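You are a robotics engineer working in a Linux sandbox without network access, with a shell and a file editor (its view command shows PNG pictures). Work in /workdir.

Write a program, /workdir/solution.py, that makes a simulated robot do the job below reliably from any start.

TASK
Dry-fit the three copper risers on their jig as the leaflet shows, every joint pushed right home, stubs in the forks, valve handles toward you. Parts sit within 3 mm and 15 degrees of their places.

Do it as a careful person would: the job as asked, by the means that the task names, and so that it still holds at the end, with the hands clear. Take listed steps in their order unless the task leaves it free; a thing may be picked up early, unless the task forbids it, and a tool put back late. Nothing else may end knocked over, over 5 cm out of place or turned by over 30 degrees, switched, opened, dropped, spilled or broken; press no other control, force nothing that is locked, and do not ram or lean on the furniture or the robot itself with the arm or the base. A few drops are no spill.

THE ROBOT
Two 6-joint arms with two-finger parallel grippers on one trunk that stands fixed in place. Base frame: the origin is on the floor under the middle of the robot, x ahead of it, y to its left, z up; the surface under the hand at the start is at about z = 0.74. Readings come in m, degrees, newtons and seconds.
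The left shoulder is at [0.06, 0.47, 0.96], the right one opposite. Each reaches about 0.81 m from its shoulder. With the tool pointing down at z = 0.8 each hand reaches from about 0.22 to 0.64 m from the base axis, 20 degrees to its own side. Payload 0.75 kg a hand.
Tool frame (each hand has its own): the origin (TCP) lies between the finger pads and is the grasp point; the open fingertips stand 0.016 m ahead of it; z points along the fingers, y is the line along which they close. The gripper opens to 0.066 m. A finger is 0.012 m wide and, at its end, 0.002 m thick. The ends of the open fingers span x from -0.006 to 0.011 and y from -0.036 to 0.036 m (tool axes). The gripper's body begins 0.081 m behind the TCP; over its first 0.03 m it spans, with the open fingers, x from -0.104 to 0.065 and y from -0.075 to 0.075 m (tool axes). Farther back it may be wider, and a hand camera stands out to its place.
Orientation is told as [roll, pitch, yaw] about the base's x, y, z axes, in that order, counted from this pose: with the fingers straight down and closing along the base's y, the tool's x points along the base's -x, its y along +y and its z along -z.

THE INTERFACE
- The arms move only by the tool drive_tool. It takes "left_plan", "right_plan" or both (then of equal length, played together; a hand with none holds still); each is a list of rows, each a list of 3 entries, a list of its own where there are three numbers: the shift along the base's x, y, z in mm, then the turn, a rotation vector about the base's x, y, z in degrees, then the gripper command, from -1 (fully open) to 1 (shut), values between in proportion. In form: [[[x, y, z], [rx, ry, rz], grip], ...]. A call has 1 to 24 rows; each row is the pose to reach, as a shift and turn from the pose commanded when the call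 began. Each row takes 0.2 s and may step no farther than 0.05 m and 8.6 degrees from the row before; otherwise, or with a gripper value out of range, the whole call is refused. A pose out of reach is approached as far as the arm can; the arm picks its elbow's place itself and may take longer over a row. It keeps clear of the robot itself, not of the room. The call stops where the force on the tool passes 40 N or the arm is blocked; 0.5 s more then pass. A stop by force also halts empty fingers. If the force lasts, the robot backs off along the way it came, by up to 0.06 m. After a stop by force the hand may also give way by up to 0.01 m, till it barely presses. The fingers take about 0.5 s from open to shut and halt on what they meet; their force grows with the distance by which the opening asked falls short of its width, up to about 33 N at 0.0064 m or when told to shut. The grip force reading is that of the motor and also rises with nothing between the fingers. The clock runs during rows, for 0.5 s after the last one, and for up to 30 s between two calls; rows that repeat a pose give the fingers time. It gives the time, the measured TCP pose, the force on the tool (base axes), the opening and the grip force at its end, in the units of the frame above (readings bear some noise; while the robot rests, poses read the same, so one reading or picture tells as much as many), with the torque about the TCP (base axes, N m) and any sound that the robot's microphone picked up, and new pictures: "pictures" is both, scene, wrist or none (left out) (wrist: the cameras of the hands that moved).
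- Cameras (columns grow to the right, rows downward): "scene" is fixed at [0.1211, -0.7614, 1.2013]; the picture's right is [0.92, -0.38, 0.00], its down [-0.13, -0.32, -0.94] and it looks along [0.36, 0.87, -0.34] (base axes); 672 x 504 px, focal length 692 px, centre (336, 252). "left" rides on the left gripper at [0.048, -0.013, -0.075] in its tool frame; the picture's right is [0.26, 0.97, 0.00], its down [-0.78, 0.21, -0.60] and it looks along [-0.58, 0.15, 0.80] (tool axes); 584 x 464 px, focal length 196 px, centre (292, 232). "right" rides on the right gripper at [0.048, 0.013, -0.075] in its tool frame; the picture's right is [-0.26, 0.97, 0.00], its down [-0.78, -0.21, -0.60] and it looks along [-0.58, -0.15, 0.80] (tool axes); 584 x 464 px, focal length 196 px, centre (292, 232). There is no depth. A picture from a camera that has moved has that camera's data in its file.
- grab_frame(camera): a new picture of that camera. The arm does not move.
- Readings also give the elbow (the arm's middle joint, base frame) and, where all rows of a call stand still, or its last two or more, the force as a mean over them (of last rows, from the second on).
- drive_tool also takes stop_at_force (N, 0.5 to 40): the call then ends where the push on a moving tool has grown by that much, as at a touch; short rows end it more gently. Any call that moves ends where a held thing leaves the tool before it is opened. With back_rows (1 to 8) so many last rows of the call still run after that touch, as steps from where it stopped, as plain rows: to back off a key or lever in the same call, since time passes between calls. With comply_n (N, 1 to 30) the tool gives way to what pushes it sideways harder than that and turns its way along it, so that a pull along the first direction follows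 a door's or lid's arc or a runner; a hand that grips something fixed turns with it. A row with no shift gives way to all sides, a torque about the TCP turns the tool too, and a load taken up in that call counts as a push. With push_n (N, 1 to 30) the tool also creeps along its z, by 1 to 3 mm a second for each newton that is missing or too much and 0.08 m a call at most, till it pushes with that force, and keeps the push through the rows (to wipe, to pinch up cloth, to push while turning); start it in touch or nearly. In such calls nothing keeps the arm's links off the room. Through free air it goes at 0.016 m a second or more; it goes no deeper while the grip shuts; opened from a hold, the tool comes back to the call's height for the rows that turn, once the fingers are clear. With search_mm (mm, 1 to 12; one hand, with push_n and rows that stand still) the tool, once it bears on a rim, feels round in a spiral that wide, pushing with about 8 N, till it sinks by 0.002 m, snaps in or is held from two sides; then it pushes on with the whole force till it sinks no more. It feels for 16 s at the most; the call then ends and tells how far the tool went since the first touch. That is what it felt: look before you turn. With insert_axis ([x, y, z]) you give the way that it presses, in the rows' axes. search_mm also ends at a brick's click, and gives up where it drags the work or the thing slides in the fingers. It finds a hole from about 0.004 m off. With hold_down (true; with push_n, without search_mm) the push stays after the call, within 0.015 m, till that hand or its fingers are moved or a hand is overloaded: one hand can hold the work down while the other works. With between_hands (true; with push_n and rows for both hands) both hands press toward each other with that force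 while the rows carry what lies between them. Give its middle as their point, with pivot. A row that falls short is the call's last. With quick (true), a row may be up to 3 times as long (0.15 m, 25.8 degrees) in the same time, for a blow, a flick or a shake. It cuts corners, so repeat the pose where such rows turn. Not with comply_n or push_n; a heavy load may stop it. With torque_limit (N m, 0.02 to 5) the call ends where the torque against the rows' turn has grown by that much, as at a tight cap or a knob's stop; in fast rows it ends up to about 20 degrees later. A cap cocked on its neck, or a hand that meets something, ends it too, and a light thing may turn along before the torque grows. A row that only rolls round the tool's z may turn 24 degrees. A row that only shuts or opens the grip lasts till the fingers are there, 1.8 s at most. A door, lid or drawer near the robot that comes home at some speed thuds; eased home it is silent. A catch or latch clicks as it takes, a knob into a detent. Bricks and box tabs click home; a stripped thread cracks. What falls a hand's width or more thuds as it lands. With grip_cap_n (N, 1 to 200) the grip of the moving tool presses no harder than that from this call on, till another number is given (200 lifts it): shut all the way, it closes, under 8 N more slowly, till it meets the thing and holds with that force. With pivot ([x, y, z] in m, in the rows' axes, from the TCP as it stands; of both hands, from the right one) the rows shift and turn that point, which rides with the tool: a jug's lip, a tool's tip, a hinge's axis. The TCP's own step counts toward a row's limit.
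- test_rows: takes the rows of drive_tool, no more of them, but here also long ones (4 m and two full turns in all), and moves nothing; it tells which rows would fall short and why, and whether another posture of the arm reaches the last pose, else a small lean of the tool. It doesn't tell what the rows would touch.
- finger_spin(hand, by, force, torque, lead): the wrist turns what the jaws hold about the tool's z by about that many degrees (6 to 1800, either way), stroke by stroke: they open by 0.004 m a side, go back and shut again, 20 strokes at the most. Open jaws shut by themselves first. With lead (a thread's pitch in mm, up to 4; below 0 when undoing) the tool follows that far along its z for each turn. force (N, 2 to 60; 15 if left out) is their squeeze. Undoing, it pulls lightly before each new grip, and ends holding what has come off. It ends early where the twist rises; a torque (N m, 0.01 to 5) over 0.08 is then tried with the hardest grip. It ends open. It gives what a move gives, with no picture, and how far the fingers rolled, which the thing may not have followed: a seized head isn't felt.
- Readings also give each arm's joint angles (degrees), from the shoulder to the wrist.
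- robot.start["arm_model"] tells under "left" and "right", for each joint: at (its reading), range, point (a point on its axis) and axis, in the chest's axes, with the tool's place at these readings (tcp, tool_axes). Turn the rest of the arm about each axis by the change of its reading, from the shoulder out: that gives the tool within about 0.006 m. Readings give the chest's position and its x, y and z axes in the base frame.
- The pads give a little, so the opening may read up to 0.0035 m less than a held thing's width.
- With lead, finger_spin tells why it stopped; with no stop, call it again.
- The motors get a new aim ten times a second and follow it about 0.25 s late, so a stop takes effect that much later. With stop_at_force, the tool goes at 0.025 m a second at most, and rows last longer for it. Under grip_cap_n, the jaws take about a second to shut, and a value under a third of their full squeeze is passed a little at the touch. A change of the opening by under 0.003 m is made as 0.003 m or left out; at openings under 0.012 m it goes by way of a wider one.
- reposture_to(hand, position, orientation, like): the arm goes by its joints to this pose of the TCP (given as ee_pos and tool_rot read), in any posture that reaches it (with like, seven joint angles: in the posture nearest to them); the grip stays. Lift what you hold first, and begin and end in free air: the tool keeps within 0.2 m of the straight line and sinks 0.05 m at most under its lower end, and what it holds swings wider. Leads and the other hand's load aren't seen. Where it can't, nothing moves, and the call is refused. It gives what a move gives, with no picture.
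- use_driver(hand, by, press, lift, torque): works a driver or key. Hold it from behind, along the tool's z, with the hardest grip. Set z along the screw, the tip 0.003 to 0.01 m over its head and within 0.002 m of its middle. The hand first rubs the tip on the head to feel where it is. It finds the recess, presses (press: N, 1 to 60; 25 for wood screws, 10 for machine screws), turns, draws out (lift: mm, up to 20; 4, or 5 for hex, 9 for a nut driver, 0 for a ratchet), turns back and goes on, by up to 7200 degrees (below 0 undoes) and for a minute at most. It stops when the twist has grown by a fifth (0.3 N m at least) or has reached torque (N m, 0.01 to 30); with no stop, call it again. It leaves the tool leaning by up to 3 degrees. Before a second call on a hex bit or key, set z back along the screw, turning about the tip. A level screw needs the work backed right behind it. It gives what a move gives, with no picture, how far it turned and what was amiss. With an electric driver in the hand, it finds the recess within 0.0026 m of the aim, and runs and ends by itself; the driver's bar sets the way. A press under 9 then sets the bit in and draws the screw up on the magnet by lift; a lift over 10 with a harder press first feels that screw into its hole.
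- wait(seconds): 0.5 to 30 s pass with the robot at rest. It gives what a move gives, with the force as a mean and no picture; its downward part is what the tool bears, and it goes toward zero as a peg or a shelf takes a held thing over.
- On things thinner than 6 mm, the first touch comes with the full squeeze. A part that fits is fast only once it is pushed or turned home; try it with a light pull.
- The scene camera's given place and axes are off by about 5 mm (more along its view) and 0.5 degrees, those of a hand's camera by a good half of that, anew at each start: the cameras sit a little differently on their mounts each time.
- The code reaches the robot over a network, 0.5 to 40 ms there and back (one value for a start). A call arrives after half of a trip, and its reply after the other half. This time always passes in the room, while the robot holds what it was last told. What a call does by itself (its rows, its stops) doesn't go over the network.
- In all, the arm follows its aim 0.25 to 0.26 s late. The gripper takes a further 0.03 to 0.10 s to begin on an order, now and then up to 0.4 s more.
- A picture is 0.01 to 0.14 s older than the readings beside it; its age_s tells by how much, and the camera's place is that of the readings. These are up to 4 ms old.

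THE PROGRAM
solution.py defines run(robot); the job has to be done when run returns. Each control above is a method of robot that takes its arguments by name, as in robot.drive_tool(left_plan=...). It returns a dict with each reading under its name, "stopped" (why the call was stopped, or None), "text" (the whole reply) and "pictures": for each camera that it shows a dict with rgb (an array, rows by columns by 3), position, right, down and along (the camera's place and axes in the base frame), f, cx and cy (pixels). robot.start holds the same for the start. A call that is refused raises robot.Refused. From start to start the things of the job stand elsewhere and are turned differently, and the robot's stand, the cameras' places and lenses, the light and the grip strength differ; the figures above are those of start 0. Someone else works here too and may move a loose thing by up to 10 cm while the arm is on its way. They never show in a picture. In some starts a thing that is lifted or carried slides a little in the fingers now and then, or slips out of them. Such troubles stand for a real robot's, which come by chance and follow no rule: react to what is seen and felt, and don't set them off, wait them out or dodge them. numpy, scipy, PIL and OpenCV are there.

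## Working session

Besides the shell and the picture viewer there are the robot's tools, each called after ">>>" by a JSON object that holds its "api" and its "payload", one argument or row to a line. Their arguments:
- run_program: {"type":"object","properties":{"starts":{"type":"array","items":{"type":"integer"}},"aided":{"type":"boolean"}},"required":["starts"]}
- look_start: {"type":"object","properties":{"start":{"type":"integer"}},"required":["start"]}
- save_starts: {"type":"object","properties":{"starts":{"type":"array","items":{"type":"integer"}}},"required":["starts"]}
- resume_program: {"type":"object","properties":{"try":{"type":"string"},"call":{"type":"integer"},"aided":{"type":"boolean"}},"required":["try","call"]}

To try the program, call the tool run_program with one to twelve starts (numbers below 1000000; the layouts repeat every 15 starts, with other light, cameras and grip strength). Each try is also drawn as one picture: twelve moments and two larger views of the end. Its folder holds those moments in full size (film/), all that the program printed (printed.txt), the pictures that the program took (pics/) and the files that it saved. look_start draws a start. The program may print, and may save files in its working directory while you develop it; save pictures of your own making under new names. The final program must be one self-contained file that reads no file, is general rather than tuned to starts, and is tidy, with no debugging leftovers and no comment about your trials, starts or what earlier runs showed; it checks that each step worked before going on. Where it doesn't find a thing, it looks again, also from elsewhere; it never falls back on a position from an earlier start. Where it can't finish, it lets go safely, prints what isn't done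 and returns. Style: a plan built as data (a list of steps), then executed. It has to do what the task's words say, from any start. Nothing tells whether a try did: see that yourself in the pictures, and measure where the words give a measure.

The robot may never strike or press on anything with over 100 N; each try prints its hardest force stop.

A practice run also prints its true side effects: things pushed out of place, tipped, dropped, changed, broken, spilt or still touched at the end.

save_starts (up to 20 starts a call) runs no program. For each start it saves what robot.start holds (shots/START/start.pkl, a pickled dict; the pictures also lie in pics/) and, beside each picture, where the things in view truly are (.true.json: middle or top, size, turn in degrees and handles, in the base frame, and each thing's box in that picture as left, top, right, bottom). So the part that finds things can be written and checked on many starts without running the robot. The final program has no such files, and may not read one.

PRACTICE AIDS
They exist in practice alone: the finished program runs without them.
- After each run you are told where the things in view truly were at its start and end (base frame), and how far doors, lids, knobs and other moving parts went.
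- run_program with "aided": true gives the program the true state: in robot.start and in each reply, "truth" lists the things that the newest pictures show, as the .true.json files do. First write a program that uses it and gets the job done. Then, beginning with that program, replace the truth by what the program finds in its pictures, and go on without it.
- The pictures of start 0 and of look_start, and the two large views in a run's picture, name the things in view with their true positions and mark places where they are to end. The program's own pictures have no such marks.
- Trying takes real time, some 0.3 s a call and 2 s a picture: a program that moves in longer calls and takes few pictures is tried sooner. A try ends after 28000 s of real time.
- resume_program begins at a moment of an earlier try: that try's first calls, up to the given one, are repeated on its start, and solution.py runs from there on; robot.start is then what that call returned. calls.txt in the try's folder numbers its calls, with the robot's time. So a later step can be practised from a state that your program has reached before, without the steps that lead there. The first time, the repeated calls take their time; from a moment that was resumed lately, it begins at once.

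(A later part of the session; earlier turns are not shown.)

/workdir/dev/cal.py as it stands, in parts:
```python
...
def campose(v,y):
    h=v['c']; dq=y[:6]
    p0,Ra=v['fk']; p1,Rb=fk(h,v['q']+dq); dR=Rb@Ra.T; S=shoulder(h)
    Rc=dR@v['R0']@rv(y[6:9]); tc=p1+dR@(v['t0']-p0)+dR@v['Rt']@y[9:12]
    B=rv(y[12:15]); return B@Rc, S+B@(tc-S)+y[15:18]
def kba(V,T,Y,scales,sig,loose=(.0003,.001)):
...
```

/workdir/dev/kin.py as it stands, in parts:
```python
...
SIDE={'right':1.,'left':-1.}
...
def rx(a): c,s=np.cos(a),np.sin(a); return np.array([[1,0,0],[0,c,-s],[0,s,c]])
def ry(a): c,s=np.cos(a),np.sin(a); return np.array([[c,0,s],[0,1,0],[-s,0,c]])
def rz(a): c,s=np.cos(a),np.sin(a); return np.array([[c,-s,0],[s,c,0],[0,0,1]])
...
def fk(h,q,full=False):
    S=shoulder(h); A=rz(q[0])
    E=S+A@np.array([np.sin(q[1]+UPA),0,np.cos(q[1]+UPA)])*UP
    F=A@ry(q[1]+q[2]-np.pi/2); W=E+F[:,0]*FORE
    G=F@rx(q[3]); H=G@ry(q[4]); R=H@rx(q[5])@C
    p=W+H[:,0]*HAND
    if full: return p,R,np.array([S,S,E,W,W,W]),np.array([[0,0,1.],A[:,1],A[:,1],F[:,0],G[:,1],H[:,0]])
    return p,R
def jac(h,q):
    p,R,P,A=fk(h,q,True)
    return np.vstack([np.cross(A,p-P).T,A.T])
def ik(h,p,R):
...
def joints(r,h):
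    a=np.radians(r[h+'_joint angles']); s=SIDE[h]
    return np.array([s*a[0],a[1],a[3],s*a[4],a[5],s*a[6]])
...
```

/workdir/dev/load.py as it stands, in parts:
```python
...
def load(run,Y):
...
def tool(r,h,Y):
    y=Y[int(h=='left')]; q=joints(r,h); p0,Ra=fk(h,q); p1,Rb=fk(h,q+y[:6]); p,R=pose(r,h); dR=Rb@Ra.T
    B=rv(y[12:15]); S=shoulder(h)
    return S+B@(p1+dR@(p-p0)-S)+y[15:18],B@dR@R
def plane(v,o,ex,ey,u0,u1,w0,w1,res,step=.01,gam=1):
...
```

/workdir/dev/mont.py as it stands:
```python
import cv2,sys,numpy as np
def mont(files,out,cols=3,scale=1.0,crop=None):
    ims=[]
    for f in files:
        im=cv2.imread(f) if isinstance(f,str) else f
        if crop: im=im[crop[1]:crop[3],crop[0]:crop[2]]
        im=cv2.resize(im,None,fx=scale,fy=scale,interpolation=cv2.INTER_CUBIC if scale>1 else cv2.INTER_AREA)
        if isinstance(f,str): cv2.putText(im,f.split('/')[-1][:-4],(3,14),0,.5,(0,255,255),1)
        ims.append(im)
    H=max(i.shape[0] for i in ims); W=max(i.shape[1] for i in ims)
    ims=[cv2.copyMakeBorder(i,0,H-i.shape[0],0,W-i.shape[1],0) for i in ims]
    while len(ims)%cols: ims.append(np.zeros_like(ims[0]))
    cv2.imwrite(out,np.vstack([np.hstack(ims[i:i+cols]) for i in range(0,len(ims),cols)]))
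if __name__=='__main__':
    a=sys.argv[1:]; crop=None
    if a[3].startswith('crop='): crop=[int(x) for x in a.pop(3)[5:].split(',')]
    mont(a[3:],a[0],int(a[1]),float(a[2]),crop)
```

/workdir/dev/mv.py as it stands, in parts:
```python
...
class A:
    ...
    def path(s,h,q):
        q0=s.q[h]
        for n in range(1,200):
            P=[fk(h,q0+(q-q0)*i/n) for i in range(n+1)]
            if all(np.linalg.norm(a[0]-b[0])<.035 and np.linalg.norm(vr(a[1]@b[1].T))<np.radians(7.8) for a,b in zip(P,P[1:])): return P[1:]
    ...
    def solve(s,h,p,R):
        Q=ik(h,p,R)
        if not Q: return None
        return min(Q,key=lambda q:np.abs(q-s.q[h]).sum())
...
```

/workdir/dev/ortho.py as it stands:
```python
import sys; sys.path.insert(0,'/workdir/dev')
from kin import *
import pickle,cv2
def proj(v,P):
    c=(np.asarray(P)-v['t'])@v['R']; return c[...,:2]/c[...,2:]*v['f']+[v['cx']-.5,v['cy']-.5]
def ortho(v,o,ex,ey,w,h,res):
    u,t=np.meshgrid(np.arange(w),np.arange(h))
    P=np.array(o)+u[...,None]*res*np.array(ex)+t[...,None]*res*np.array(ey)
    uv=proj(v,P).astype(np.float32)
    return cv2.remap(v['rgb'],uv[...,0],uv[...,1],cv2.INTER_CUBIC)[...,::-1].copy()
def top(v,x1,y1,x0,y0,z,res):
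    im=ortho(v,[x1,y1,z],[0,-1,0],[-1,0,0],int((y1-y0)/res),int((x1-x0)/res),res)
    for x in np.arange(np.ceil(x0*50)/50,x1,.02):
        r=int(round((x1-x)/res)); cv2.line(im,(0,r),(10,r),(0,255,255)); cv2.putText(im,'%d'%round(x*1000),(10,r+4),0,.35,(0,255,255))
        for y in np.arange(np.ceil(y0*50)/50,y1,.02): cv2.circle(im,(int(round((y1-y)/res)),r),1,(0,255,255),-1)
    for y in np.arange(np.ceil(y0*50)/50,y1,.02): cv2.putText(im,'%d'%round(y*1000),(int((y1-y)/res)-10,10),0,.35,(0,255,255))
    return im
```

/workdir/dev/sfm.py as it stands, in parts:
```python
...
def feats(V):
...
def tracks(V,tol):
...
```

View /workdir/tmp/m.png

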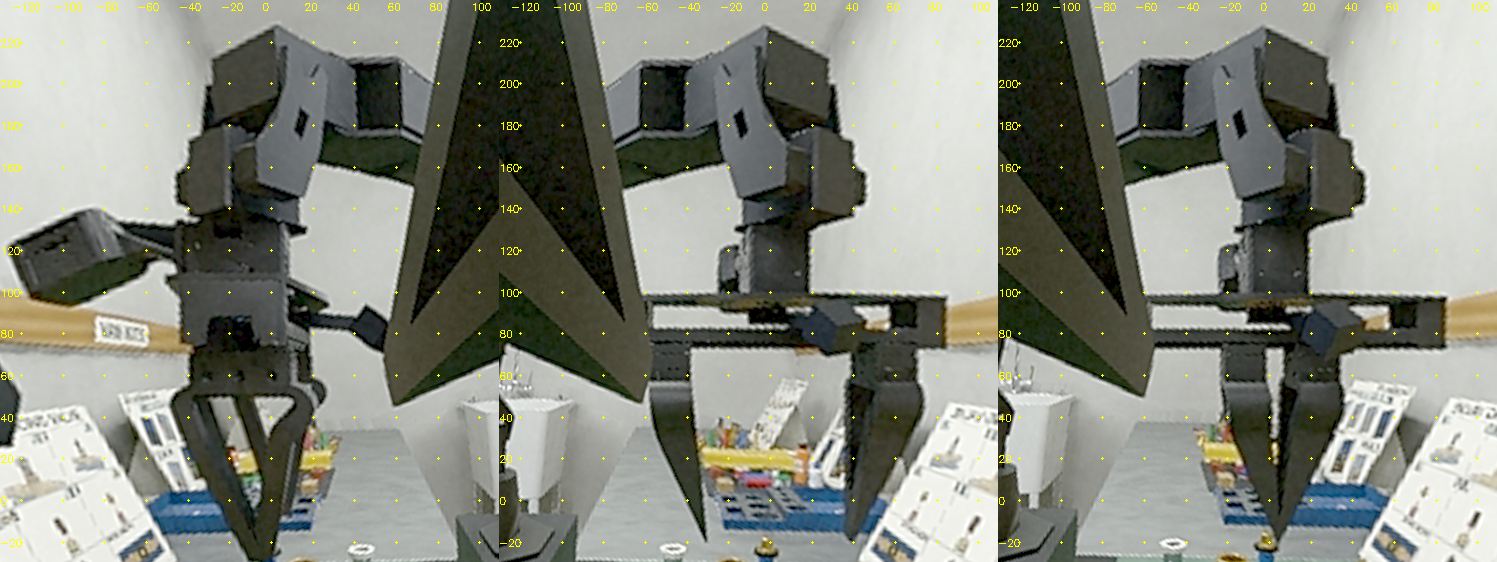

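```bash
cd /workdir; cat > dev/cal45.py <<'E'
import sys; sys.path.insert(0,'/workdir/dev')
from load import *
Y=pickle.load(open('runs/004_start6/cal2.pkl','rb'))[2]
V=load('runs/004_start6',Y); V5=load('runs/005_start6',Y)
for v in V5: v['i']+=100
V+=[v for v in V5 if v['i']<=133 or v['c']=='right']
feats(V)
sig=np.r_[[.03]*6,[.006]*3,[.003]*3,[.01]*3,[.005]*3,[1e-6]*2]
kba(V,tracks(V,.03),Y,[5,3,2,1,1,.7],sig,(.003,.01))
X=kba(V,tracks(V,.008),Y,[2,1,.7,.5,.5],sig,(.003,.01))
for v in V:
    del v['d']
    R,t=campose(v,Y[int(v['c']=='left')]); print(v['i'],v['c'][0],np.degrees(v['q']).round(),((v['t']-t)*1000).round(1),np.degrees(vr(v['R']@R.T)).round(1))
pickle.dump((V,X,Y),open('tmp/cal45.pkl','wb'))
E
time python3 dev/cal45.py | awk 'NR<7 || $1>100'
```

```text
pts 1769 median 0.299 cost 8871.0 8.0 kin rms mm [0.38 0.42 0.39] deg [0.07 0.07 0.07]
  off [ 0.99 -0.14 -0.07 -1.79 -0.69 -1.29] cam [ 0.29 -0.11 -0.1 ] [ 3.14 -2.66  1.73] base [-0.05 -0.07  0.11] [-1.23 -1.19 -1.28]
  off [ 1.24 -0.13 -0.26 -3.19  1.85  1.41] cam [0.   0.07 0.15] [-0.98 -1.29 -0.2 ] base [-0.13  0.2   0.14] [0.68 1.57 0.48]
pts 1903 median 0.273 cost 9416.0 9.0 kin rms mm [0.44 0.43 0.39] deg [0.07 0.09 0.07]
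  off [ 0.98 -0.23 -0.04 -1.82 -0.72 -1.3 ] cam [ 0.28 -0.11 -0.1 ] [ 3.18 -2.7   1.6 ] base [-0.09 -0.08  0.11] [-1.51 -1.21 -1.04]
  off [ 1.23 -0.19 -0.3  -3.18  1.86  1.39] cam [-0.01  0.09  0.16] [-0.97 -1.3  -0.25] base [-0.08  0.17  0.14] [0.56 1.45 0.57]
102 r [57. 25. 86.  1. 70. -1.] [-0.1 -0.1  0. ] [-0.  -0.1 -0. ]
103 r [57. 35. 89.  1. 56. -1.] [-0.  -1.   0.7] [-0.   0.   0.1]
104 r [ 60.  23. 114.   2.  29.  -3.] [ 1.2 -1.1  0.3] [-0.1  0.1  0.1]
105 r [58. 30. 88.  1. 62. -1.] [-0.  -0.5 -0.4] [ 0.  -0.1  0. ]
106 r [54. 41. 68.  1. 61. -1.] [-0.6 -0.5 -0.3] [ 0. -0.  0.]
107 r [54. 42. 77.  2. 46. -1.] [ 0.4 -0.1  0.3] [0.  0.1 0. ]
108 r [54. 35. 80.  1. 52. -2.] [-0.1 -0.2 -0.3] [ 0. -0.  0.]
109 r [49. 38. 78.  1. 65. -1.] [-0.8 -0.  -0.4] [ 0.  -0.1 -0. ]
110 r [ 49.  22. 112.   2.  27.  -2.] [ 0.8  0.5 -0.3] [-0. -0. -0.]
111 r [49. 38. 78. -0. 64. 70.] [-0.2 -0.2  0.3] [0.  0.1 0. ]
112 r [ 49.  39.  77.   1.  66. -61.] [ 0.  0. -0.] [0. 0. 0.]
113 r [48. 27. 94.  2. 31. -3.] [0.  0.3 0.1] [-0.1 -0.   0.1]
114 r [47. 28. 96.  3. 17. 16.] [0.  0.3 0.2] [-0.1 -0.   0. ]
115 r [45. 30. 90.  3. 21.  7.] [-0.4  0.5 -0. ] [-0. -0. -0.]
116 r [ 45.  23. 105.   4.  13.  26.] [-0.1 -0.   0.4] [-0.  -0.1  0.1]
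117 r [38. 27. 89.  2. 35. -2.] [-0.1 -0.1  0. ] [ 0.1 -0.  -0. ]
118 r [42. 40. 70.  2. 36. -2.] [-0.3 -0.2 -0. ] [ 0.   0.  -0.1]
119 r [ 45.  38.  81.  18.   4. -19.] [ 0.4 -0.1 -0.3] [-0.1  0.   0.1]
121 l [-46.   5. 109.  -1.  56.   2.] [-0.2  0.1  0.1] [-0.  0. -0.]
122 l [-41.   3. 130.  -3.  27.   3.] [ 1.  -0.4 -0.3] [-0.  -0.1 -0. ]
123 l [-39.  11. 115.  -1.  44.   2.] [-0.4  0.3 -0.7] [-0.1 -0.1  0.1]
124 l [-57.  19. 110.  -2.  33.   2.] [ 0.1 -0.  -0.1] [0.1 0.  0.1]
125 l [-60.  27.  98.  -2.  40.   2.] [-0.2 -0.2  0.3] [0.  0.  0.1]
126 l [-48.  27.  97.  -3.  19.   3.] [ 0.1  0.2 -0.3] [0.  0.1 0. ]
127 l [-37.  34.  78.  -2.  34.   2.] [-0.1  0.4  0.6] [-0.1  0.1 -0. ]
128 l [-51.   4. 112.  -2.  35.   2.] [ 0.4 -0.4  0.6] [0.1 0.  0.2]
129 l [-52. -16. 129.  -4.  19.   4.] [ 0.6 -0.4  1.1] [-0.1  0.2 -0.1]
132 l [-42.  -5. 117. -68.  36.  85.] [-0.8  0.  -1.3] [-0.2 -0.4  0. ]
133 r [54. 26. 68. -0. 87. 54.] [ 0.1  0.7 -0.1] [-0.  -0.  -0.1]
136 r [54. 26. 66. -1. 88. 98.] [0.2 0.6 0.3] [-0.1  0.  -0.1]
139 r [ 54.  27.  65.  -1.  90. 143.] [-0.3 -0.6 -0.1] [ 0.2  0.  -0.1]
143 r [  53.   28.   63.   -1.   91. -171.] [-0.3  0.1 -0.1] [0.1 0.  0. ]
146 r [  53.   28.   63.   -0.   91. -127.] [-0.  -0.8 -0.6] [ 0.2  0.  -0. ]
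150 r [ 54.  27.  65.  -1.  89. 143.] [-0.1 -0.7  0.5] [ 0.1  0.  -0.1]
153 r [54. 27. 66. -0. 88. 54.] [0.3 0.6 0.6] [-0.   0.1 -0.1]
156 r [54. 27. 66. -0. 88. 54.] [0.1 0.9 0.4] [-0.   0.  -0.1]
real	0m50.734s
user	0m57.491s
sys	0m2.202s
```

```bash
cd /workdir; python3 - <<'E'
import sys; sys.path.insert(0,'/workdir/dev')
from load import *
V,X,Y=pickle.load(open('tmp/cal45.pkl','rb')); D={v['i']:v for v in V}
out=[]; r=.0002
out.append(plane(D[103],[.291,-.084,.7487],[0,-1,0],[1,0,0],-.036,.036,-.036,.036,r))
out.append(plane(D[107],[.38,-.019,.7487],[0,-1,0],[1,0,0],-.036,.036,-.036,.036,r))
out.append(plane(D[109],[.385,-.103,.775],[0,-1,0],[1,0,0],-.036,.036,-.036,.036,r))
out.append(plane(D[115],[.497,-.08,.83],[0,-1,0],[0,0,1],-.036,.036,-.036,.036,r))
mont(out,'tmp/m.png',4)
import json
out=[]
for s,name in ((9,'red'),(10,'red'),(7,'red'),(5,'water')):
    d=pickle.load(open(f'shots/{s}/start.pkl','rb')); p=d['pictures']['scene']
    t=[t for t in json.load(open(f'shots/{s}/pics/000_scene.true.json'))['things'] if t['name'].startswith(name)][0]
    b=t['box']; c=((b[0]+b[2])//2,(b[1]+b[3])//2)
    out.append(cv2.resize(p['rgb'][c[1]-40:c[1]+40,c[0]-36:c[0]+36,::-1],None,fx=5,fy=5,interpolation=cv2.INTER_CUBIC))
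a=cv2.imread('tmp/m.png'); b=np.hstack(out); cv2.imwrite('tmp/m.png',np.vstack([a[:,:1436],b[:,:1436]]))
E
```

```text
(no output)
```

View /workdir/tmp/m.png

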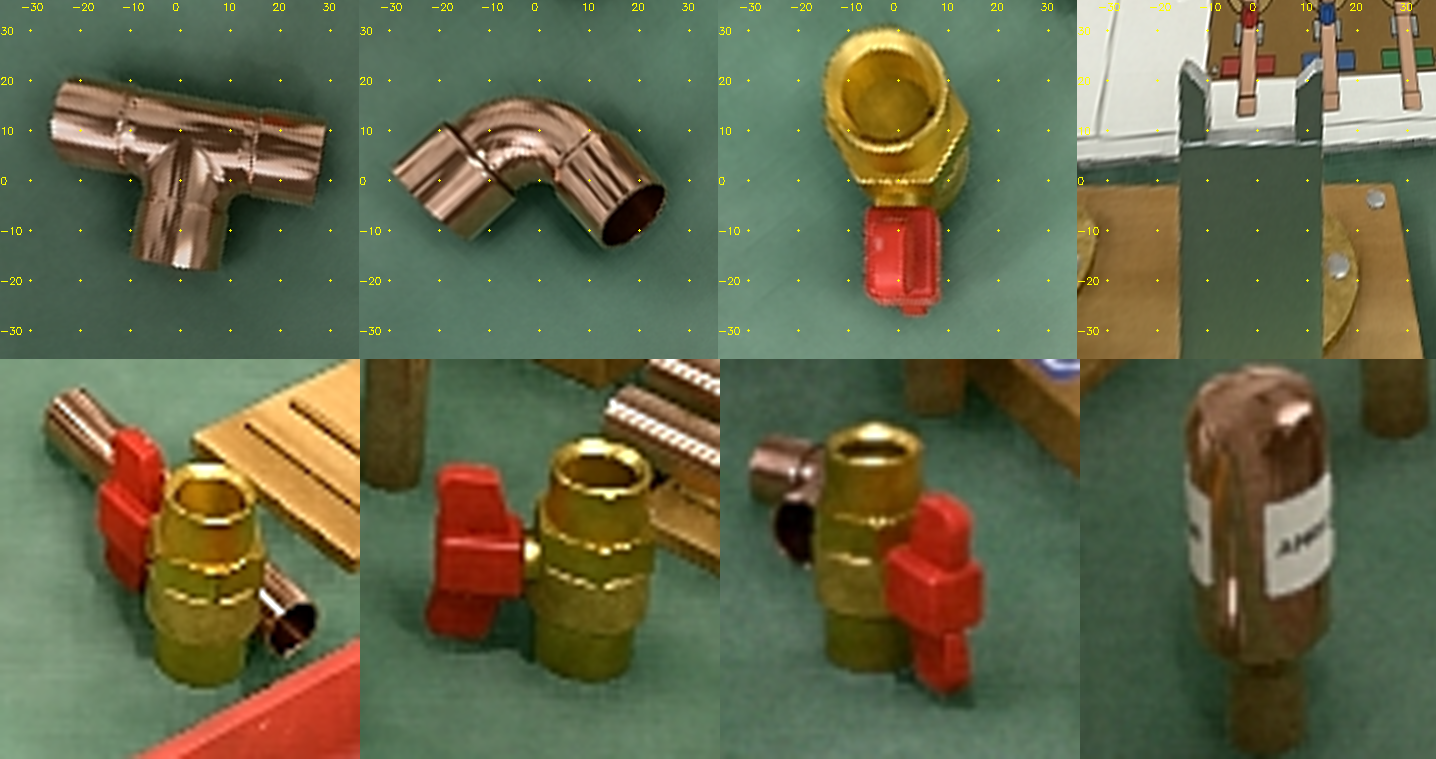

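```bash
cd /workdir; python3 - <<'E'
import sys; sys.path.insert(0,'/workdir/dev')
from load import *
V,X,Y=pickle.load(open('tmp/cal45.pkl','rb')); D={v['i']:v for v in V}
out=[]
for i in (133,156,153):
    v=D[i]; p,R=tool(v['r'],'right',Y); w=v['r']['right_width']; c,t=campose(v,Y[0]); v=dict(v,R=c,t=t); print(w,(t-p)@R)
    for s in (-1,1):
        if i==153 and s==1: continue
        if i==153:
            im=(255*(v['rgb'][...,::-1]/255.)**.5).astype(np.uint8); out.append(cv2.resize(im[150:390,215:375],None,fx=2.1,fy=2.1,interpolation=cv2.INTER_CUBIC))
        else: out.append(plane(v,p+R[:,1]*s*w/2,R[:,0],R[:,2],-.035,.035,-.075,.025,.0002,.01,.5))
mont(out,'tmp/m.png',5,.9)
E
```

```text
0.066 [ 0.05  0.01 -0.07]
0.033 [ 0.05  0.01 -0.07]
0.0 [ 0.05  0.01 -0.07]
```

View /workdir/tmp/m.png

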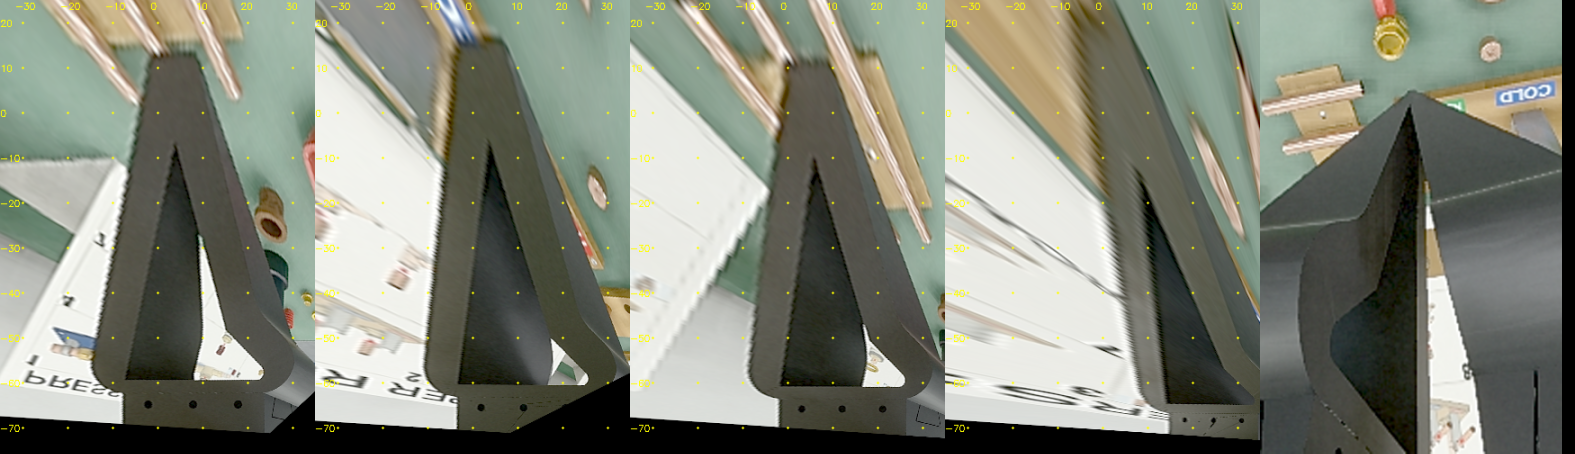

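```bash
cd /workdir; cat > dev/geo.py <<'E'
from kin import *
import cv2
from scipy.spatial import ConvexHull
from scipy.ndimage import map_coordinates
MM=1e-3
X_,Y_,Z_=np.eye(3)
def unit(v): return v/np.maximum(np.linalg.norm(v,axis=-1,keepdims=True),1e-12)
def frame(R=None,p=(0,0,0)):
    T=np.eye(4); T[:3,3]=p
    if R is not None: T[:3,:3]=R
    return T
def inv(T): return frame(T[:3,:3].T,-T[:3,:3].T@T[:3,3])
def app(T,P): return np.asarray(P)@T[:3,:3].T+T[:3,3]
class Rod:
    def __init__(s,a,b,d,lines='sab',bore=0):
        s.a,s.b,s.r,s.lines,s.bore=np.array(a)*MM,np.array(b)*MM,d*MM/2,lines,bore*MM/2
        s.len=np.linalg.norm(s.b-s.a); s.u=(s.b-s.a)/s.len
        s.e1=unit(np.cross(s.u,Y_ if abs(s.u[1])<.9 else X_)); s.e2=np.cross(s.u,s.e1)
    def dist(s,P):
        d=P-s.a; t=d@s.u; r=np.sqrt(np.maximum((d*d).sum(-1)-t*t,0))-s.r; t=np.abs(t-s.len/2)-s.len/2
        return np.minimum(np.maximum(r,t),0)+np.hypot(np.maximum(r,0),np.maximum(t,0))
    def hides(s,P,eye,grow):
        d=eye-P; o=P-s.a; ot,dt=o@s.u,d@s.u+1e-12; o=o-ot[:,None]*s.u; d=d-dt[:,None]*s.u
        a,b,c=(d*d).sum(1)+1e-15,(o*d).sum(1),(o*o).sum(1)-(s.r+grow)**2
        root=np.sqrt(np.maximum(b*b-a*c,0)); t0,t1=(-grow-ot)/dt,(s.len+grow-ot)/dt
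        return np.maximum(np.maximum((-b-root)/a,np.minimum(t0,t1)),0)<np.minimum(np.minimum((-b+root)/a,np.maximum(t0,t1)),1)
    def outline(s,eye,step):
        P,T,N=[],[],[]
        if 's' in s.lines:
            v=eye-s.a; v=v-(v@s.u)*s.u; D=np.linalg.norm(v)
            if D>1.2*s.r:
                v=v/D; c=s.r/D; n=max(2,int(s.len/step)); t=(np.arange(n)+.5)/n*s.len
                for sg in (1,-1):
                    out=c*v+sg*np.sqrt(1-c*c)*np.cross(s.u,v)
                    P.append(s.a+t[:,None]*s.u+s.r*out); T.append(np.tile(s.u,(n,1))); N.append(np.tile(out,(n,1)))
        for k,c,r,sg in (('a',s.a,s.r,-1),('b',s.b,s.r,1),('A',s.a,s.bore,-1),('B',s.b,s.bore,1)):
            if k in s.lines:
                n=max(8,int(2*np.pi*r/step)); t=np.arange(n)[:,None]*2*np.pi/n; out=np.cos(t)*s.e1+np.sin(t)*s.e2
                P.append(c+r*out); T.append(np.cross(s.u,out)); N.append(out+sg*s.u if k.islower() else -out)
        return P,T,N
class Hull:
    def __init__(s,pts,lines=True):
        s.pts=np.array(pts,float)*MM; H=ConvexHull(s.pts); s.planes=np.unique(H.equations.round(7),axis=0); s.edges=[]
        for i,near in enumerate(H.neighbors):
            for k,j in enumerate(near):
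                if lines and i<j and H.equations[i,:3]@H.equations[j,:3]<.9:
                    s.edges.append((*s.pts[np.delete(H.simplices[i],k)],unit(H.equations[i,:3]+H.equations[j,:3])))
    def dist(s,P): return (P@s.planes[:,:3].T+s.planes[:,3]).max(-1)
    def hides(s,P,eye,grow):
        h=P@s.planes[:,:3].T+s.planes[:,3]-grow; d=(eye-P)@s.planes[:,:3].T+1e-12; t=-h/d
        return np.where(d<0,t,0).max(1).clip(0)<np.where(d>0,t,1).min(1).clip(max=1)
    def outline(s,eye,step):
        P,T,N=[],[],[]
        for a,b,out in s.edges:
            n=int(np.linalg.norm(b-a)/step)
            if n: P.append(a+((np.arange(n)+.5)/n)[:,None]*(b-a)); T.append(np.tile(unit(b-a),(n,1))); N.append(np.tile(out,(n,1)))
        return P,T,N
def box(x,y,z,lines=True): return Hull([(a,b,c) for a in x for b in y for c in z],lines)
def outline(shape,eye,step):
    L=[s.outline(eye,step) for s in shape]
    return [np.concatenate([x for l in L for x in l[k]]) for k in range(3)]
def hidden(shape,T,P,eye,grow=-.25*MM):
    Ti=inv(T); P,eye=app(Ti,P),app(Ti,eye)
    return np.any([s.hides(P,eye,grow) for s in shape],axis=0)
def finger(s,w,lines=False):
    return Hull([(x*k,s*(w/2/MM+y),z) for x,ys,z in ((5.3,(.8,3),16),(28,(6.6,27),-50),(20,(8,27),-76)) for y in ys for k in (1,-1)],lines)
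def project(v,P):
    c=(np.asarray(P)-v['t'])@v['R']; return c[...,:2]/np.maximum(c[...,2:],1e-3)*v['f']+[v['cx']-.5,v['cy']-.5]
def feat(v):
    if 'F' not in v:
        L=np.log(cv2.GaussianBlur(v['rgb'].astype(np.float32),(0,0),.6)+20)
        v['F']=np.dstack([L.mean(2)*.6,(L[...,0]-L[...,1])*1.6,(L[...,0]+L[...,1])/2-L[...,2]])
    return v['F']
def sample(img,uv):
    sh=uv.shape[:-1]; u=uv.reshape(-1,2).astype(np.float32); n=len(u); u=np.pad(u,((0,-n%1024),(0,0))).reshape(-1,1024,2)
    o=cv2.remap(img,u,None,cv2.INTER_LINEAR,borderMode=cv2.BORDER_REPLICATE)
    return o.reshape(-1,*img.shape[2:])[:n].reshape(*sh,*img.shape[2:])
def profiles(v,shape,T,others,reach,step=2*MM):
    "visible outline points, their picture normals, edge strength along the normals"
    P,Tn,N=outline(shape,app(inv(T),v['t']),step); idx=np.arange(len(P)); P=app(T,P); Tn=Tn@T[:3,:3].T
    uv=project(v,P); h,w=v['rgb'].shape[:2]
    ok=(uv[:,0]>4)&(uv[:,0]<w-5)&(uv[:,1]>4)&(uv[:,1]<h-5)&((P-v['t'])@v['R'][:,2]>.02)
    for sh,To,g in [(shape,T,-.25*MM)]+others+v.get('own',[]):
        if ok.any(): ok[ok]=~hidden(sh,To,P[ok],v['t'],g)
    if ok.sum()<3: return None
    P,Tn,uv,idx=P[ok],Tn[ok],uv[ok],idx[ok]
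    t=unit(project(v,P+1e-4*Tn)-uv); n=t[:,::-1]*[1,-1]
    G=np.stack([((project(v,P+1e-4*e)-uv)*n).sum(1)/1e-4 for e in np.eye(3)],1)
    s=np.arange(-reach-.5,reach+.75,.5)
    at=uv[:,None]+s[None,:,None]*n[:,None]
    c=sum(sample(feat(v),at+k*t[:,None]) for k in (-1,0,1))/3
    g=np.linalg.norm(c[:,2:]-c[:,:-2],axis=2)
    return dict(P=P,uv=uv,n=n,G=G,g=g,s=s[1:-1],idx=idx)
def peaks(g,s):
    l,m,r=g[:,:-2],g[:,1:-1],g[:,2:]
    top=(m>=l)&(m>r); off=s[1:-1]+.25*(l-r)/np.minimum(l-2*m+r,-1e-6)*top
    return off,top*m*m/(m*m+.06**2)
def draw(v,items,scale=2,col=(0,255,255)):
    im=cv2.resize(v['rgb'][...,::-1],None,fx=scale,fy=scale,interpolation=cv2.INTER_CUBIC)
    for k,(sh,T) in enumerate(items):
        p=profiles(v,sh,T,[(a,b,0) for j,(a,b) in enumerate(items) if j!=k],1,1.5*MM)
        if p:
            for u in ((p['uv']+.5)*scale).astype(int): im[u[1],u[0]]=col
    return im
E
cat > dev/dims.py <<'E'
import sys; sys.path.insert(0,'/workdir/dev')
from load import *
from geo import *
V,X,Y=pickle.load(open('tmp/cal45.pkl','rb')); D={v['i']:v for v in V}
V=[v for v in V if v['i']<130]
for v in V:
    p,R=tool(v['r'],v['c'],Y); v['own']=[([finger(s,.066) for s in (1,-1)],frame(R,p),2*MM)]
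def fit(name,make,par,others=[],maxd=.22,sigs=(2,1.5,1,.7,.7),step=2*MM):
    keys=list(par); x=np.array([par[k] for k in keys],float)
    for sig in sigs:
        sh,T=make(**dict(zip(keys,x))); alt=[make(**dict(zip(keys,x+.002*e))) for e in np.eye(len(x))]
        J=[];O=[];W=[]
        for v in V:
            if np.linalg.norm(v['t']-T[:3,3])>maxd: continue
            p=profiles(v,sh,T,others,5,step)
            if not p: continue
            cols=[]
            for s2,T2 in alt:
                P2=app(T2,outline(s2,app(inv(T2),v['t']),step)[0])
                cols.append(((P2[p['idx']]-p['P'])*p['G']).sum(1)/.002 if len(P2)>p['idx'].max() else np.zeros(len(p['P'])))
            o,w=peaks(p['g'],p['s']); J.append(np.array(cols).T); O.append(o); W.append(w)
        J,O,W=map(np.concatenate,(J,O,W)); J[np.abs(J)>20]=0; d=np.zeros(len(x))
        for it in range(8):
            k=W*np.exp(-.5*((O-(J@d)[:,None])/sig)**2); tot=k.sum(1); m=(k*O).sum(1)/(tot+1e-9); w=tot/(tot+.15)
            d=np.linalg.solve(J.T@(J*w[:,None])+np.eye(len(x))*3,J.T@(w*m))
        x+=d
    out=dict(zip(keys,x.round(1).tolist())); print(name,out,len(J),w.mean().round(2)); return make(**out)
def T6(x,y,z,yaw,rl=0,pt=0): return frame(rz(np.radians(yaw))@ry(np.radians(pt))@rx(np.radians(rl)),np.array([x,y,z])*MM)
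def jig(x,y,z,yaw,rl,pt,x0,x1,w,sp,fd,fh,cd,ch,bd,f0,f1,fw,nw,n0,n1,n2,top):
    S=[box((x0,x1),(-w,w),(-19.9,0))]
    for k,n in ((1,n0),(0,n1),(-1,n2)):
        c=k*sp
        S+=[Rod((0,c,0),(0,c,fh),fd,'b'),Rod((0,c,fh),(0,c,ch),cd,'sbB',bd),box((f0,f1),(c-fw,c+fw),(0,n)),box((f0,f1),(c-fw,c-nw),(n,n+top)),box((f0,f1),(c+nw,c+fw),(n,n+top))]
    return S,T6(x,y,z,yaw,rl,pt)
J=fit('jig',jig,dict(x=545,y=-1,z=760,yaw=0,rl=0,pt=0,x0=-80.3,x1=34.3,w=119.3,sp=80,fd=48.2,fh=3,cd=22,ch=20.1,bd=16.2,f0=-50.1,f1=-46.3,fw=14.3,nw=9,n0=77,n1=77,n2=77,top=15.1),sigs=(3,2,2,1.5,1,.7,.7))
oth=[(*J,0)]
def tee(x,y,z,yaw,L,d,m,B): return [Rod((0,0,0),(0,0,12.7),d,'sa'),Rod((0,0,12.7),(0,0,L-12.7),m,'s'),Rod((0,0,L-12.7),(0,0,L),d,'sb'),Rod((0,0,L/2),(12.7-B,0,L/2),m,'s'),Rod((12.7-B,0,L/2),(-B,0,L/2),d,'sb')],T6(x,y,z,yaw,90)@frame(p=(0,0,-L/2*MM))
def elbow(x,y,z,yaw,L,B,d,m,S):
    a=np.linspace(0,np.pi/2,5); r=L-S; P=np.c_[-r+r*np.cos(a),0*a,S+r*np.sin(a)]
    return [Rod((0,0,0),(0,0,S),d,'sab'),Rod((S-B,0,L),(-B,0,L),d,'sab')]+[Rod(p,q,m,'s') for p,q in zip(P,P[1:])],T6(x,y,z,yaw,90)@frame(p=(0,0,-L*MM))
def tube(x,y,z,L,d): return [Rod((0,0,0),(0,0,L),d,'sab')],T6(x,y,z,0)
def lying(x,y,z,yaw,L,d): return [Rod((0,0,-L/2),(0,0,L/2),d,'sab')],T6(x,y,z,yaw,90)
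def valve(x,y,z,yaw,L,d,bd,hw,h0,h1,ww,wl,w0,w1):
    return [Rod((0,0,0),(0,0,13),d,'sa'),Rod((0,0,13),(0,0,L-13),27,''),Rod((0,0,L-13),(0,0,L),d,'sbB',bd),box((-h1,-h0),(-hw,hw),(L/2-hw,L/2+hw)),box((-w1,-w0),(-ww,ww),(L/2-wl,L/2+wl))],T6(x,y,z,yaw)
def arr(x,y,z,d,S,D,l0,l1): return [Rod((0,0,0),(0,0,S),d,'sa'),Rod((0,0,S+5),(0,0,l0),D,'sb'),Rod((0,0,l0),(0,0,l1),D,'sb'),Rod((0,0,l1),(0,0,68),D,'s')],T6(x,y,z,0)
I=[J,fit('tee',tee,dict(x=299,y=-86,z=749,yaw=-11,L=50.1,d=17.5,m=16,B=25)),
fit('elbow',elbow,dict(x=391,y=-17,z=749,yaw=-47,L=28.5,B=28.5,d=17.5,m=16,S=12.7),sigs=(3,3,2,2,1,.7)),
fit('cap',tube,dict(x=433,y=-26,z=740,L=14.5,d=17.5),oth),fit('cap',tube,dict(x=425,y=62,z=740,L=14.5,d=17.5),oth),
fit('short',tube,dict(x=306,y=251,z=740,L=45.1,d=16)),fit('med',tube,dict(x=504,y=172,z=760,L=51,d=16)),fit('med',tube,dict(x=408,y=172,z=760,L=51,d=16)),
fit('long',lying,dict(x=442,y=-190,z=754,yaw=0,L=95.1,d=16)),fit('long',lying,dict(x=538,y=-190,z=754,yaw=0,L=95.1,d=16)),
fit('valve',valve,dict(x=396,y=-103,z=740,yaw=0,L=49,d=22,bd=16,hw=7.1,h0=17,h1=34.3,ww=3,wl=21.2,w0=23,w1=35.3),sigs=(3,2,2,1,.7)),
fit('arr',arr,dict(x=363,y=210,z=740,d=16,S=20.1,D=26,l0=37.1,l1=57.1),sigs=(3,2,2,1,.7))]
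mont([draw(D[i],I)[:600,:1168] for i in (116,126)],'tmp/m.png',1)
E
time python3 dev/dims.py
```

```text
jig {'x': 543.9, 'y': 1.6, 'z': 759.4, 'yaw': 0.4, 'rl': 0.2, 'pt': -0.2, 'x0': -80.4, 'x1': 35.6, 'w': 120.5, 'sp': 79.9, 'fd': 47.9, 'fh': 4.3, 'cd': 22.4, 'ch': 22.2, 'bd': 16.0, 'f0': -50.0, 'f1': -46.1, 'fw': 13.8, 'nw': 8.6, 'n0': 79.6, 'n1': 80.7, 'n2': 80.5, 'top': 13.8} 3835 0.79
tee {'x': 298.3, 'y': -87.2, 'z': 750.7, 'yaw': -10.1, 'L': 50.0, 'd': 16.8, 'm': 16.8, 'B': 24.2} 651 0.74
elbow {'x': 392.1, 'y': -18.4, 'z': 750.3, 'yaw': -47.7, 'L': 27.7, 'B': 26.8, 'd': 16.9, 'm': 9.2, 'S': 12.9} 1342 0.38
cap {'x': 432.2, 'y': -25.6, 'z': 742.5, 'L': 13.9, 'd': 17.3} 533 0.85
cap {'x': 423.4, 'y': 62.9, 'z': 742.2, 'L': 14.2, 'd': 17.2} 215 0.84
short {'x': 304.5, 'y': 250.4, 'z': 739.3, 'L': 44.5, 'd': 15.1} 102 0.75
med {'x': 502.8, 'y': 172.5, 'z': 759.4, 'L': 52.6, 'd': 13.5} 59 0.75
med {'x': 405.2, 'y': 172.2, 'z': 760.7, 'L': 50.9, 'd': 15.5} 374 0.8
long {'x': 442.8, 'y': -189.9, 'z': 755.4, 'yaw': 0.7, 'L': 95.4, 'd': 15.6} 655 0.8
long {'x': 538.2, 'y': -188.7, 'z': 756.7, 'yaw': 0.5, 'L': 94.8, 'd': 15.7} 158 0.84
valve {'x': 395.9, 'y': -103.2, 'z': 743.0, 'yaw': -0.1, 'L': 48.0, 'd': 21.9, 'bd': 14.9, 'hw': 7.1, 'h0': 16.0, 'h1': 32.6, 'ww': 2.9, 'wl': 19.8, 'w0': 21.2, 'w1': 33.8} 1482 0.73
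arr {'x': 360.8, 'y': 210.3, 'z': 742.2, 'd': 16.0, 'S': 20.1, 'D': 27.2, 'l0': 40.4, 'l1': 52.5} 271 0.78
real	0m5.279s
user	0m5.945s
sys	0m0.232s
```

View /workdir/tmp/m.png

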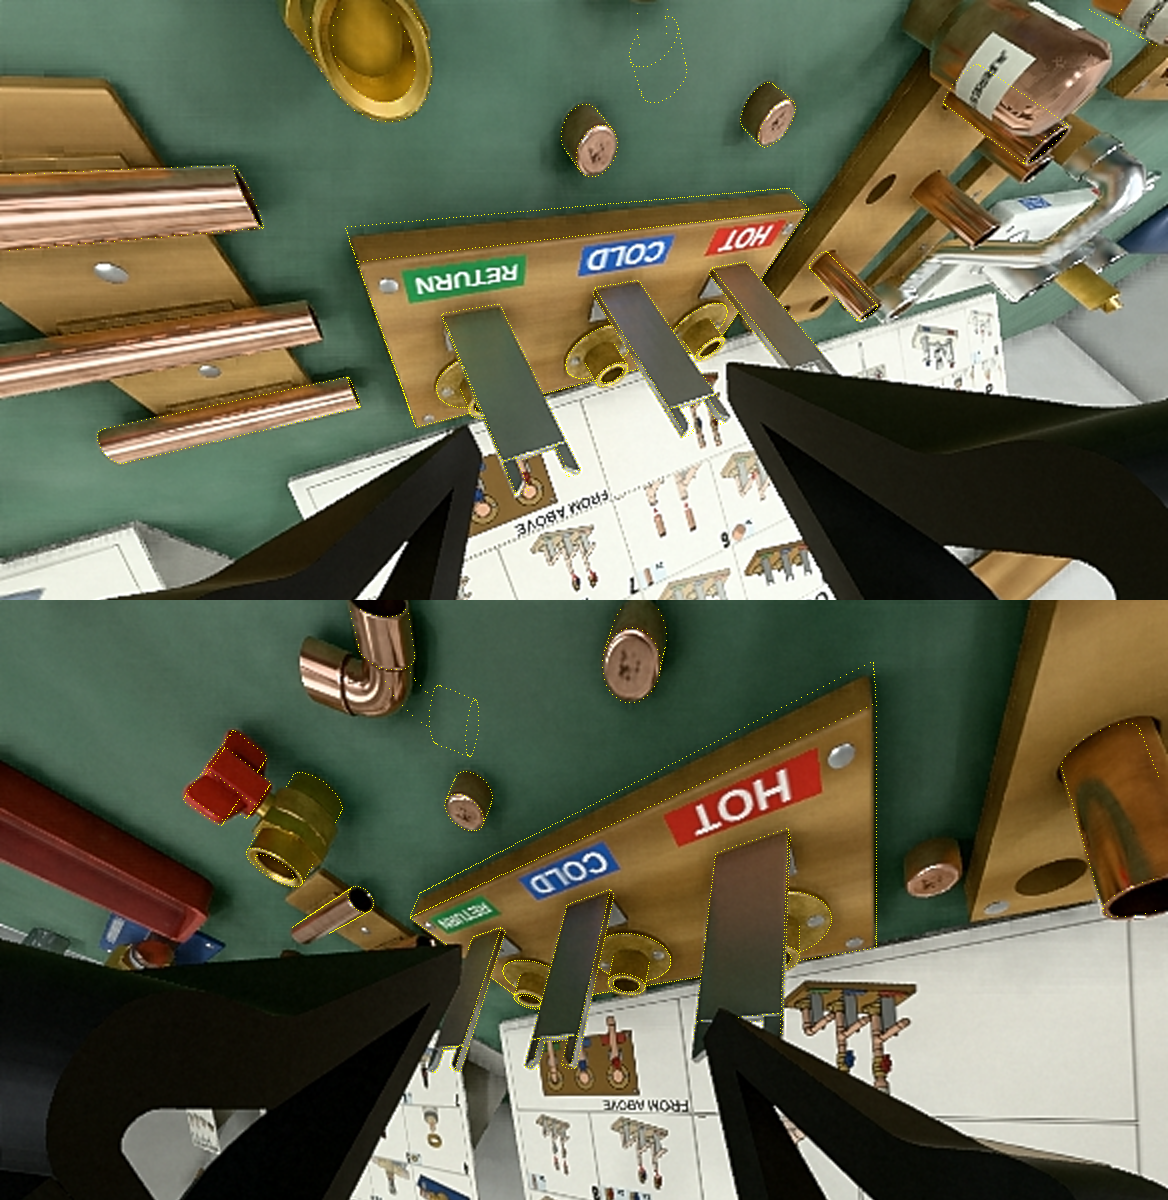

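```bash
cd /workdir; cat > dev/fitsag.py <<'E'
import sys; sys.path.insert(0,'/workdir/dev')
from kin import *
import pickle
np.set_printoptions(suppress=True,linewidth=200,precision=2)
def levers(h,q):
    p,R,P,A=fk(h,q,True)
    L=[(P[2]-P[1]),(P[3]-P[2]),R[:,2],R[:,0]]
    return np.array([[np.cross(unit(l),[0,0,-1.])@A[j] if j<k else 0 for l,k in zip(L,(2,3,6,6))] for j in range(6)])
def unit(v): return v/np.linalg.norm(v)
for h in SIDE:
    rows=[]
    for run in sys.argv[1:]:
        L=[l for l in pickle.load(open(run+'/log.pkl','rb')) if 'args' in l and h+'_plan' in l['args']]
        qp=None
        for l in L:
            q=joints(l['r'],h); qc=min(ik(h,*l['cmd'][h]),key=lambda x:np.abs(x-q).sum())
            if qp is not None and abs(q[4])>.25: rows.append((q,qc,qp,levers(h,q),np.linalg.inv(jac(h,q))))
            qp=q
    A=[];b=[];w=[]
    for q,qc,qp,lv,Ji in rows:
        for j in range(6):
            a=np.zeros(6+6*5); a[:6]=Ji[j]; a[6+5*j]=-np.sign(q[j]-qp[j]); a[7+5*j:11+5*j]=lv[j]; A.append(a); b.append(q[j]-qc[j]); w.append(1 if abs(q[j]-qp[j])>.01 else .1)
    A=np.array(A); b=np.array(b); w=np.array(w); x=np.linalg.solve((A*w[:,None]).T@A+1e-2*np.eye(36),(A*w[:,None]).T@b); e=(A@x-b).reshape(-1,6); w=w.reshape(-1,6)
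    print(h,len(rows),'cmd offset',x[:3]*1000,np.degrees(x[3:6]),'rms deg',np.degrees(np.sqrt((e*e*(w==1)).sum(0)/(w==1).sum(0))))
    print(np.degrees(x[6:].reshape(6,5)))
    if h=='right':
        for (q,qc,qp,lv,Ji) in rows[:14]: print(np.degrees(q-qp).round(0),np.degrees(q-qc-Ji@x[:6]))
E
python3 dev/fitsag.py runs/004_start6 runs/005_start6
```

```text
right 45 cmd offset [ 0.58 -1.39  4.94] [ 0.2   0.45 -0.33] rms deg [0.46 0.38 0.63 1.27 0.8  1.85]
[[  0.15   0.     0.     0.     0.  ]
 [  0.74   1.52   0.26   0.05   0.53]
 [  0.46   0.    -0.21   0.47  -0.92]
 [ -0.38   0.     0.   -31.81   0.59]
 [  0.01   0.     0.     0.5    1.  ]
 [  0.03   0.     0.     0.    -4.01]]
[47. 35. -8.  0. -7. -0.] [-0.11 -0.27  1.29  0.52 -0.78 -0.51]
[  0.   9.  -8.   0. -11.  -0.] [ 0.22  0.34  0.48  0.69  0.12 -0.75]
[  2.  11. -14.  -1.   2.  30.] [ 0.11 -0.14  1.7  -0.   -1.39 -0.6 ]
[  4.   3.  -5.   1.  -2. -50.] [-0.53  0.56  0.43  1.    0.01 -0.75]
[ -6.  -7.  16.   0. -19.  19.] [ 0.06  1.65  0.61  1.04 -0.83 -1.95]
[ 2.  0. -1. -1. -6. 41.] [-0.13  0.19  1.55  0.12 -1.28 -0.95]
[ -2. -10.   9.  -2.  11.  52.] [ 1.04  1.61  0.06 -1.48 -0.94  0.82]
[ -1.  -0.   5.  -2. -19.  42.] [ 1.27  1.71 -0.31 -3.87  0.34  3.18]
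[ -0.   4.  -2.  -1. -12.  36.] [ 1.13  0.68  0.02 -5.32  1.35  4.9 ]
[-2.  8. -8. -0. -5.  6.] [ 0.77  0.87 -0.49 -5.94  2.35  5.7 ]
[-7. -6.  2.  4. 34. -4.] [ 1.25  1.8  -1.13 -2.86  1.62  2.61]
[ 8. -7. 10.  0.  6. -0.] [ 0.88  1.91 -1.36 -2.58  1.51  2.52]
[  9.  13. -13.   0.   0.  -0.] [ 0.77  0.83 -0.5  -2.16  1.6   2.22]
[  0.   4.  -9.   1.  13. -80.] [ 0.77 -0.01  1.16 -1.57 -0.72  1.73]
left 27 cmd offset [1.81 2.26 7.31] [-0.34 -0.05 -0.11] rms deg [0.51 0.27 0.4  2.01 0.63 1.64]
[[ 0.32  0.    0.    0.    0.  ]
 [ 0.68  1.09  0.6   0.29  0.31]
 [ 0.48  0.    0.11 -0.16 -0.61]
 [-0.62  0.    0.    2.52  2.05]
 [ 0.16  0.    0.    0.96  0.77]
 [ 0.2   0.    0.    0.   -8.18]]
```

```bash
cd /workdir; sed -i 's/np.linalg.inv(jac(h,q))))/np.linalg.inv(jac(h,q))@np.block([[np.eye(3),np.zeros((3,3))],[np.zeros((3,3)),fk(h,q)[1]]])))/; s/1e-2\*np.eye(36)/np.diag([1e-3]*6+[.2]*30)/; s/rows\[:14\]/rows[:0]/' dev/fitsag.py; python3 dev/fitsag.py runs/004_start6 runs/005_start6; python3 - <<'E'
import pickle
for i in range(0,15,2):
    d=pickle.load(open(f'/workdir/shots/{i}/start.pkl','rb')); print(d['right_ee_pos'],d['right_tool_rot'],d['right_joint angles'])
E
```

```text
right 45 cmd offset [1.16 1.47 8.09] [-1.04 -0.98 -0.02] rms deg [0.14 0.2  0.37 0.12 0.3  0.2 ]
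[[ 0.17  0.    0.    0.    0.  ]
 [ 0.75  1.09  0.46  0.14 -0.02]
 [ 0.52  0.    0.54  0.13  0.05]
 [ 0.07  0.    0.    0.02 -0.19]
 [ 0.04  0.    0.    0.39 -0.24]
 [ 0.4   0.    0.    0.    0.34]]
left 27 cmd offset [-1.36 -0.73  9.59] [ 1.04 -0.42  0.19] rms deg [0.19 0.17 0.25 0.27 0.2  0.24]
[[ 0.29  0.    0.    0.    0.  ]
 [ 0.74  0.97  0.83  0.19  0.13]
 [ 0.54  0.    0.4  -0.13 -0.36]
 [ 0.01  0.    0.    0.78  0.42]
 [ 0.21  0.    0.    0.24  0.66]
 [ 0.25  0.    0.   -0.   -0.65]]
[0.3315, -0.1207, 1.0195] [-1.0, 0.8, 0.3] [52.1, 17.5, 0.0, 74.3, 0.1, 89.5, 51.8]
[0.2856, -0.0389, 1.0734] [-1.2, 0.7, 0.4] [62.4, 30.5, 0.0, 43.2, 0.1, 107.7, 61.9]
[0.3295, -0.1258, 1.0231] [-0.9, 0.6, 0.4] [52.0, 16.2, 0.0, 75.4, 0.0, 89.5, 51.6]
[0.3226, -0.1435, 0.9981] [-0.9, 0.7, 0.3] [51.2, 13.1, 0.0, 84.8, 0.0, 83.4, 50.8]
[0.2636, -0.1179, 1.0817] [-1.0, 0.7, 0.4] [59.9, 10.5, 0.0, 72.4, 0.1, 98.3, 59.5]
[0.3151, -0.1595, 1.0322] [-0.7, 0.7, 0.3] [50.5, 9.0, 0.0, 83.9, 0.1, 88.2, 50.2]
[0.3785, -0.1755, 0.9979] [-0.8, 0.8, 0.2] [42.8, 16.0, 0.0, 80.6, 0.0, 84.6, 42.5]
[0.3119, -0.1675, 1.1098] [-0.9, 0.7, 0.3] [50.2, 8.6, 0.0, 69.5, 0.0, 103.1, 50.0]
```

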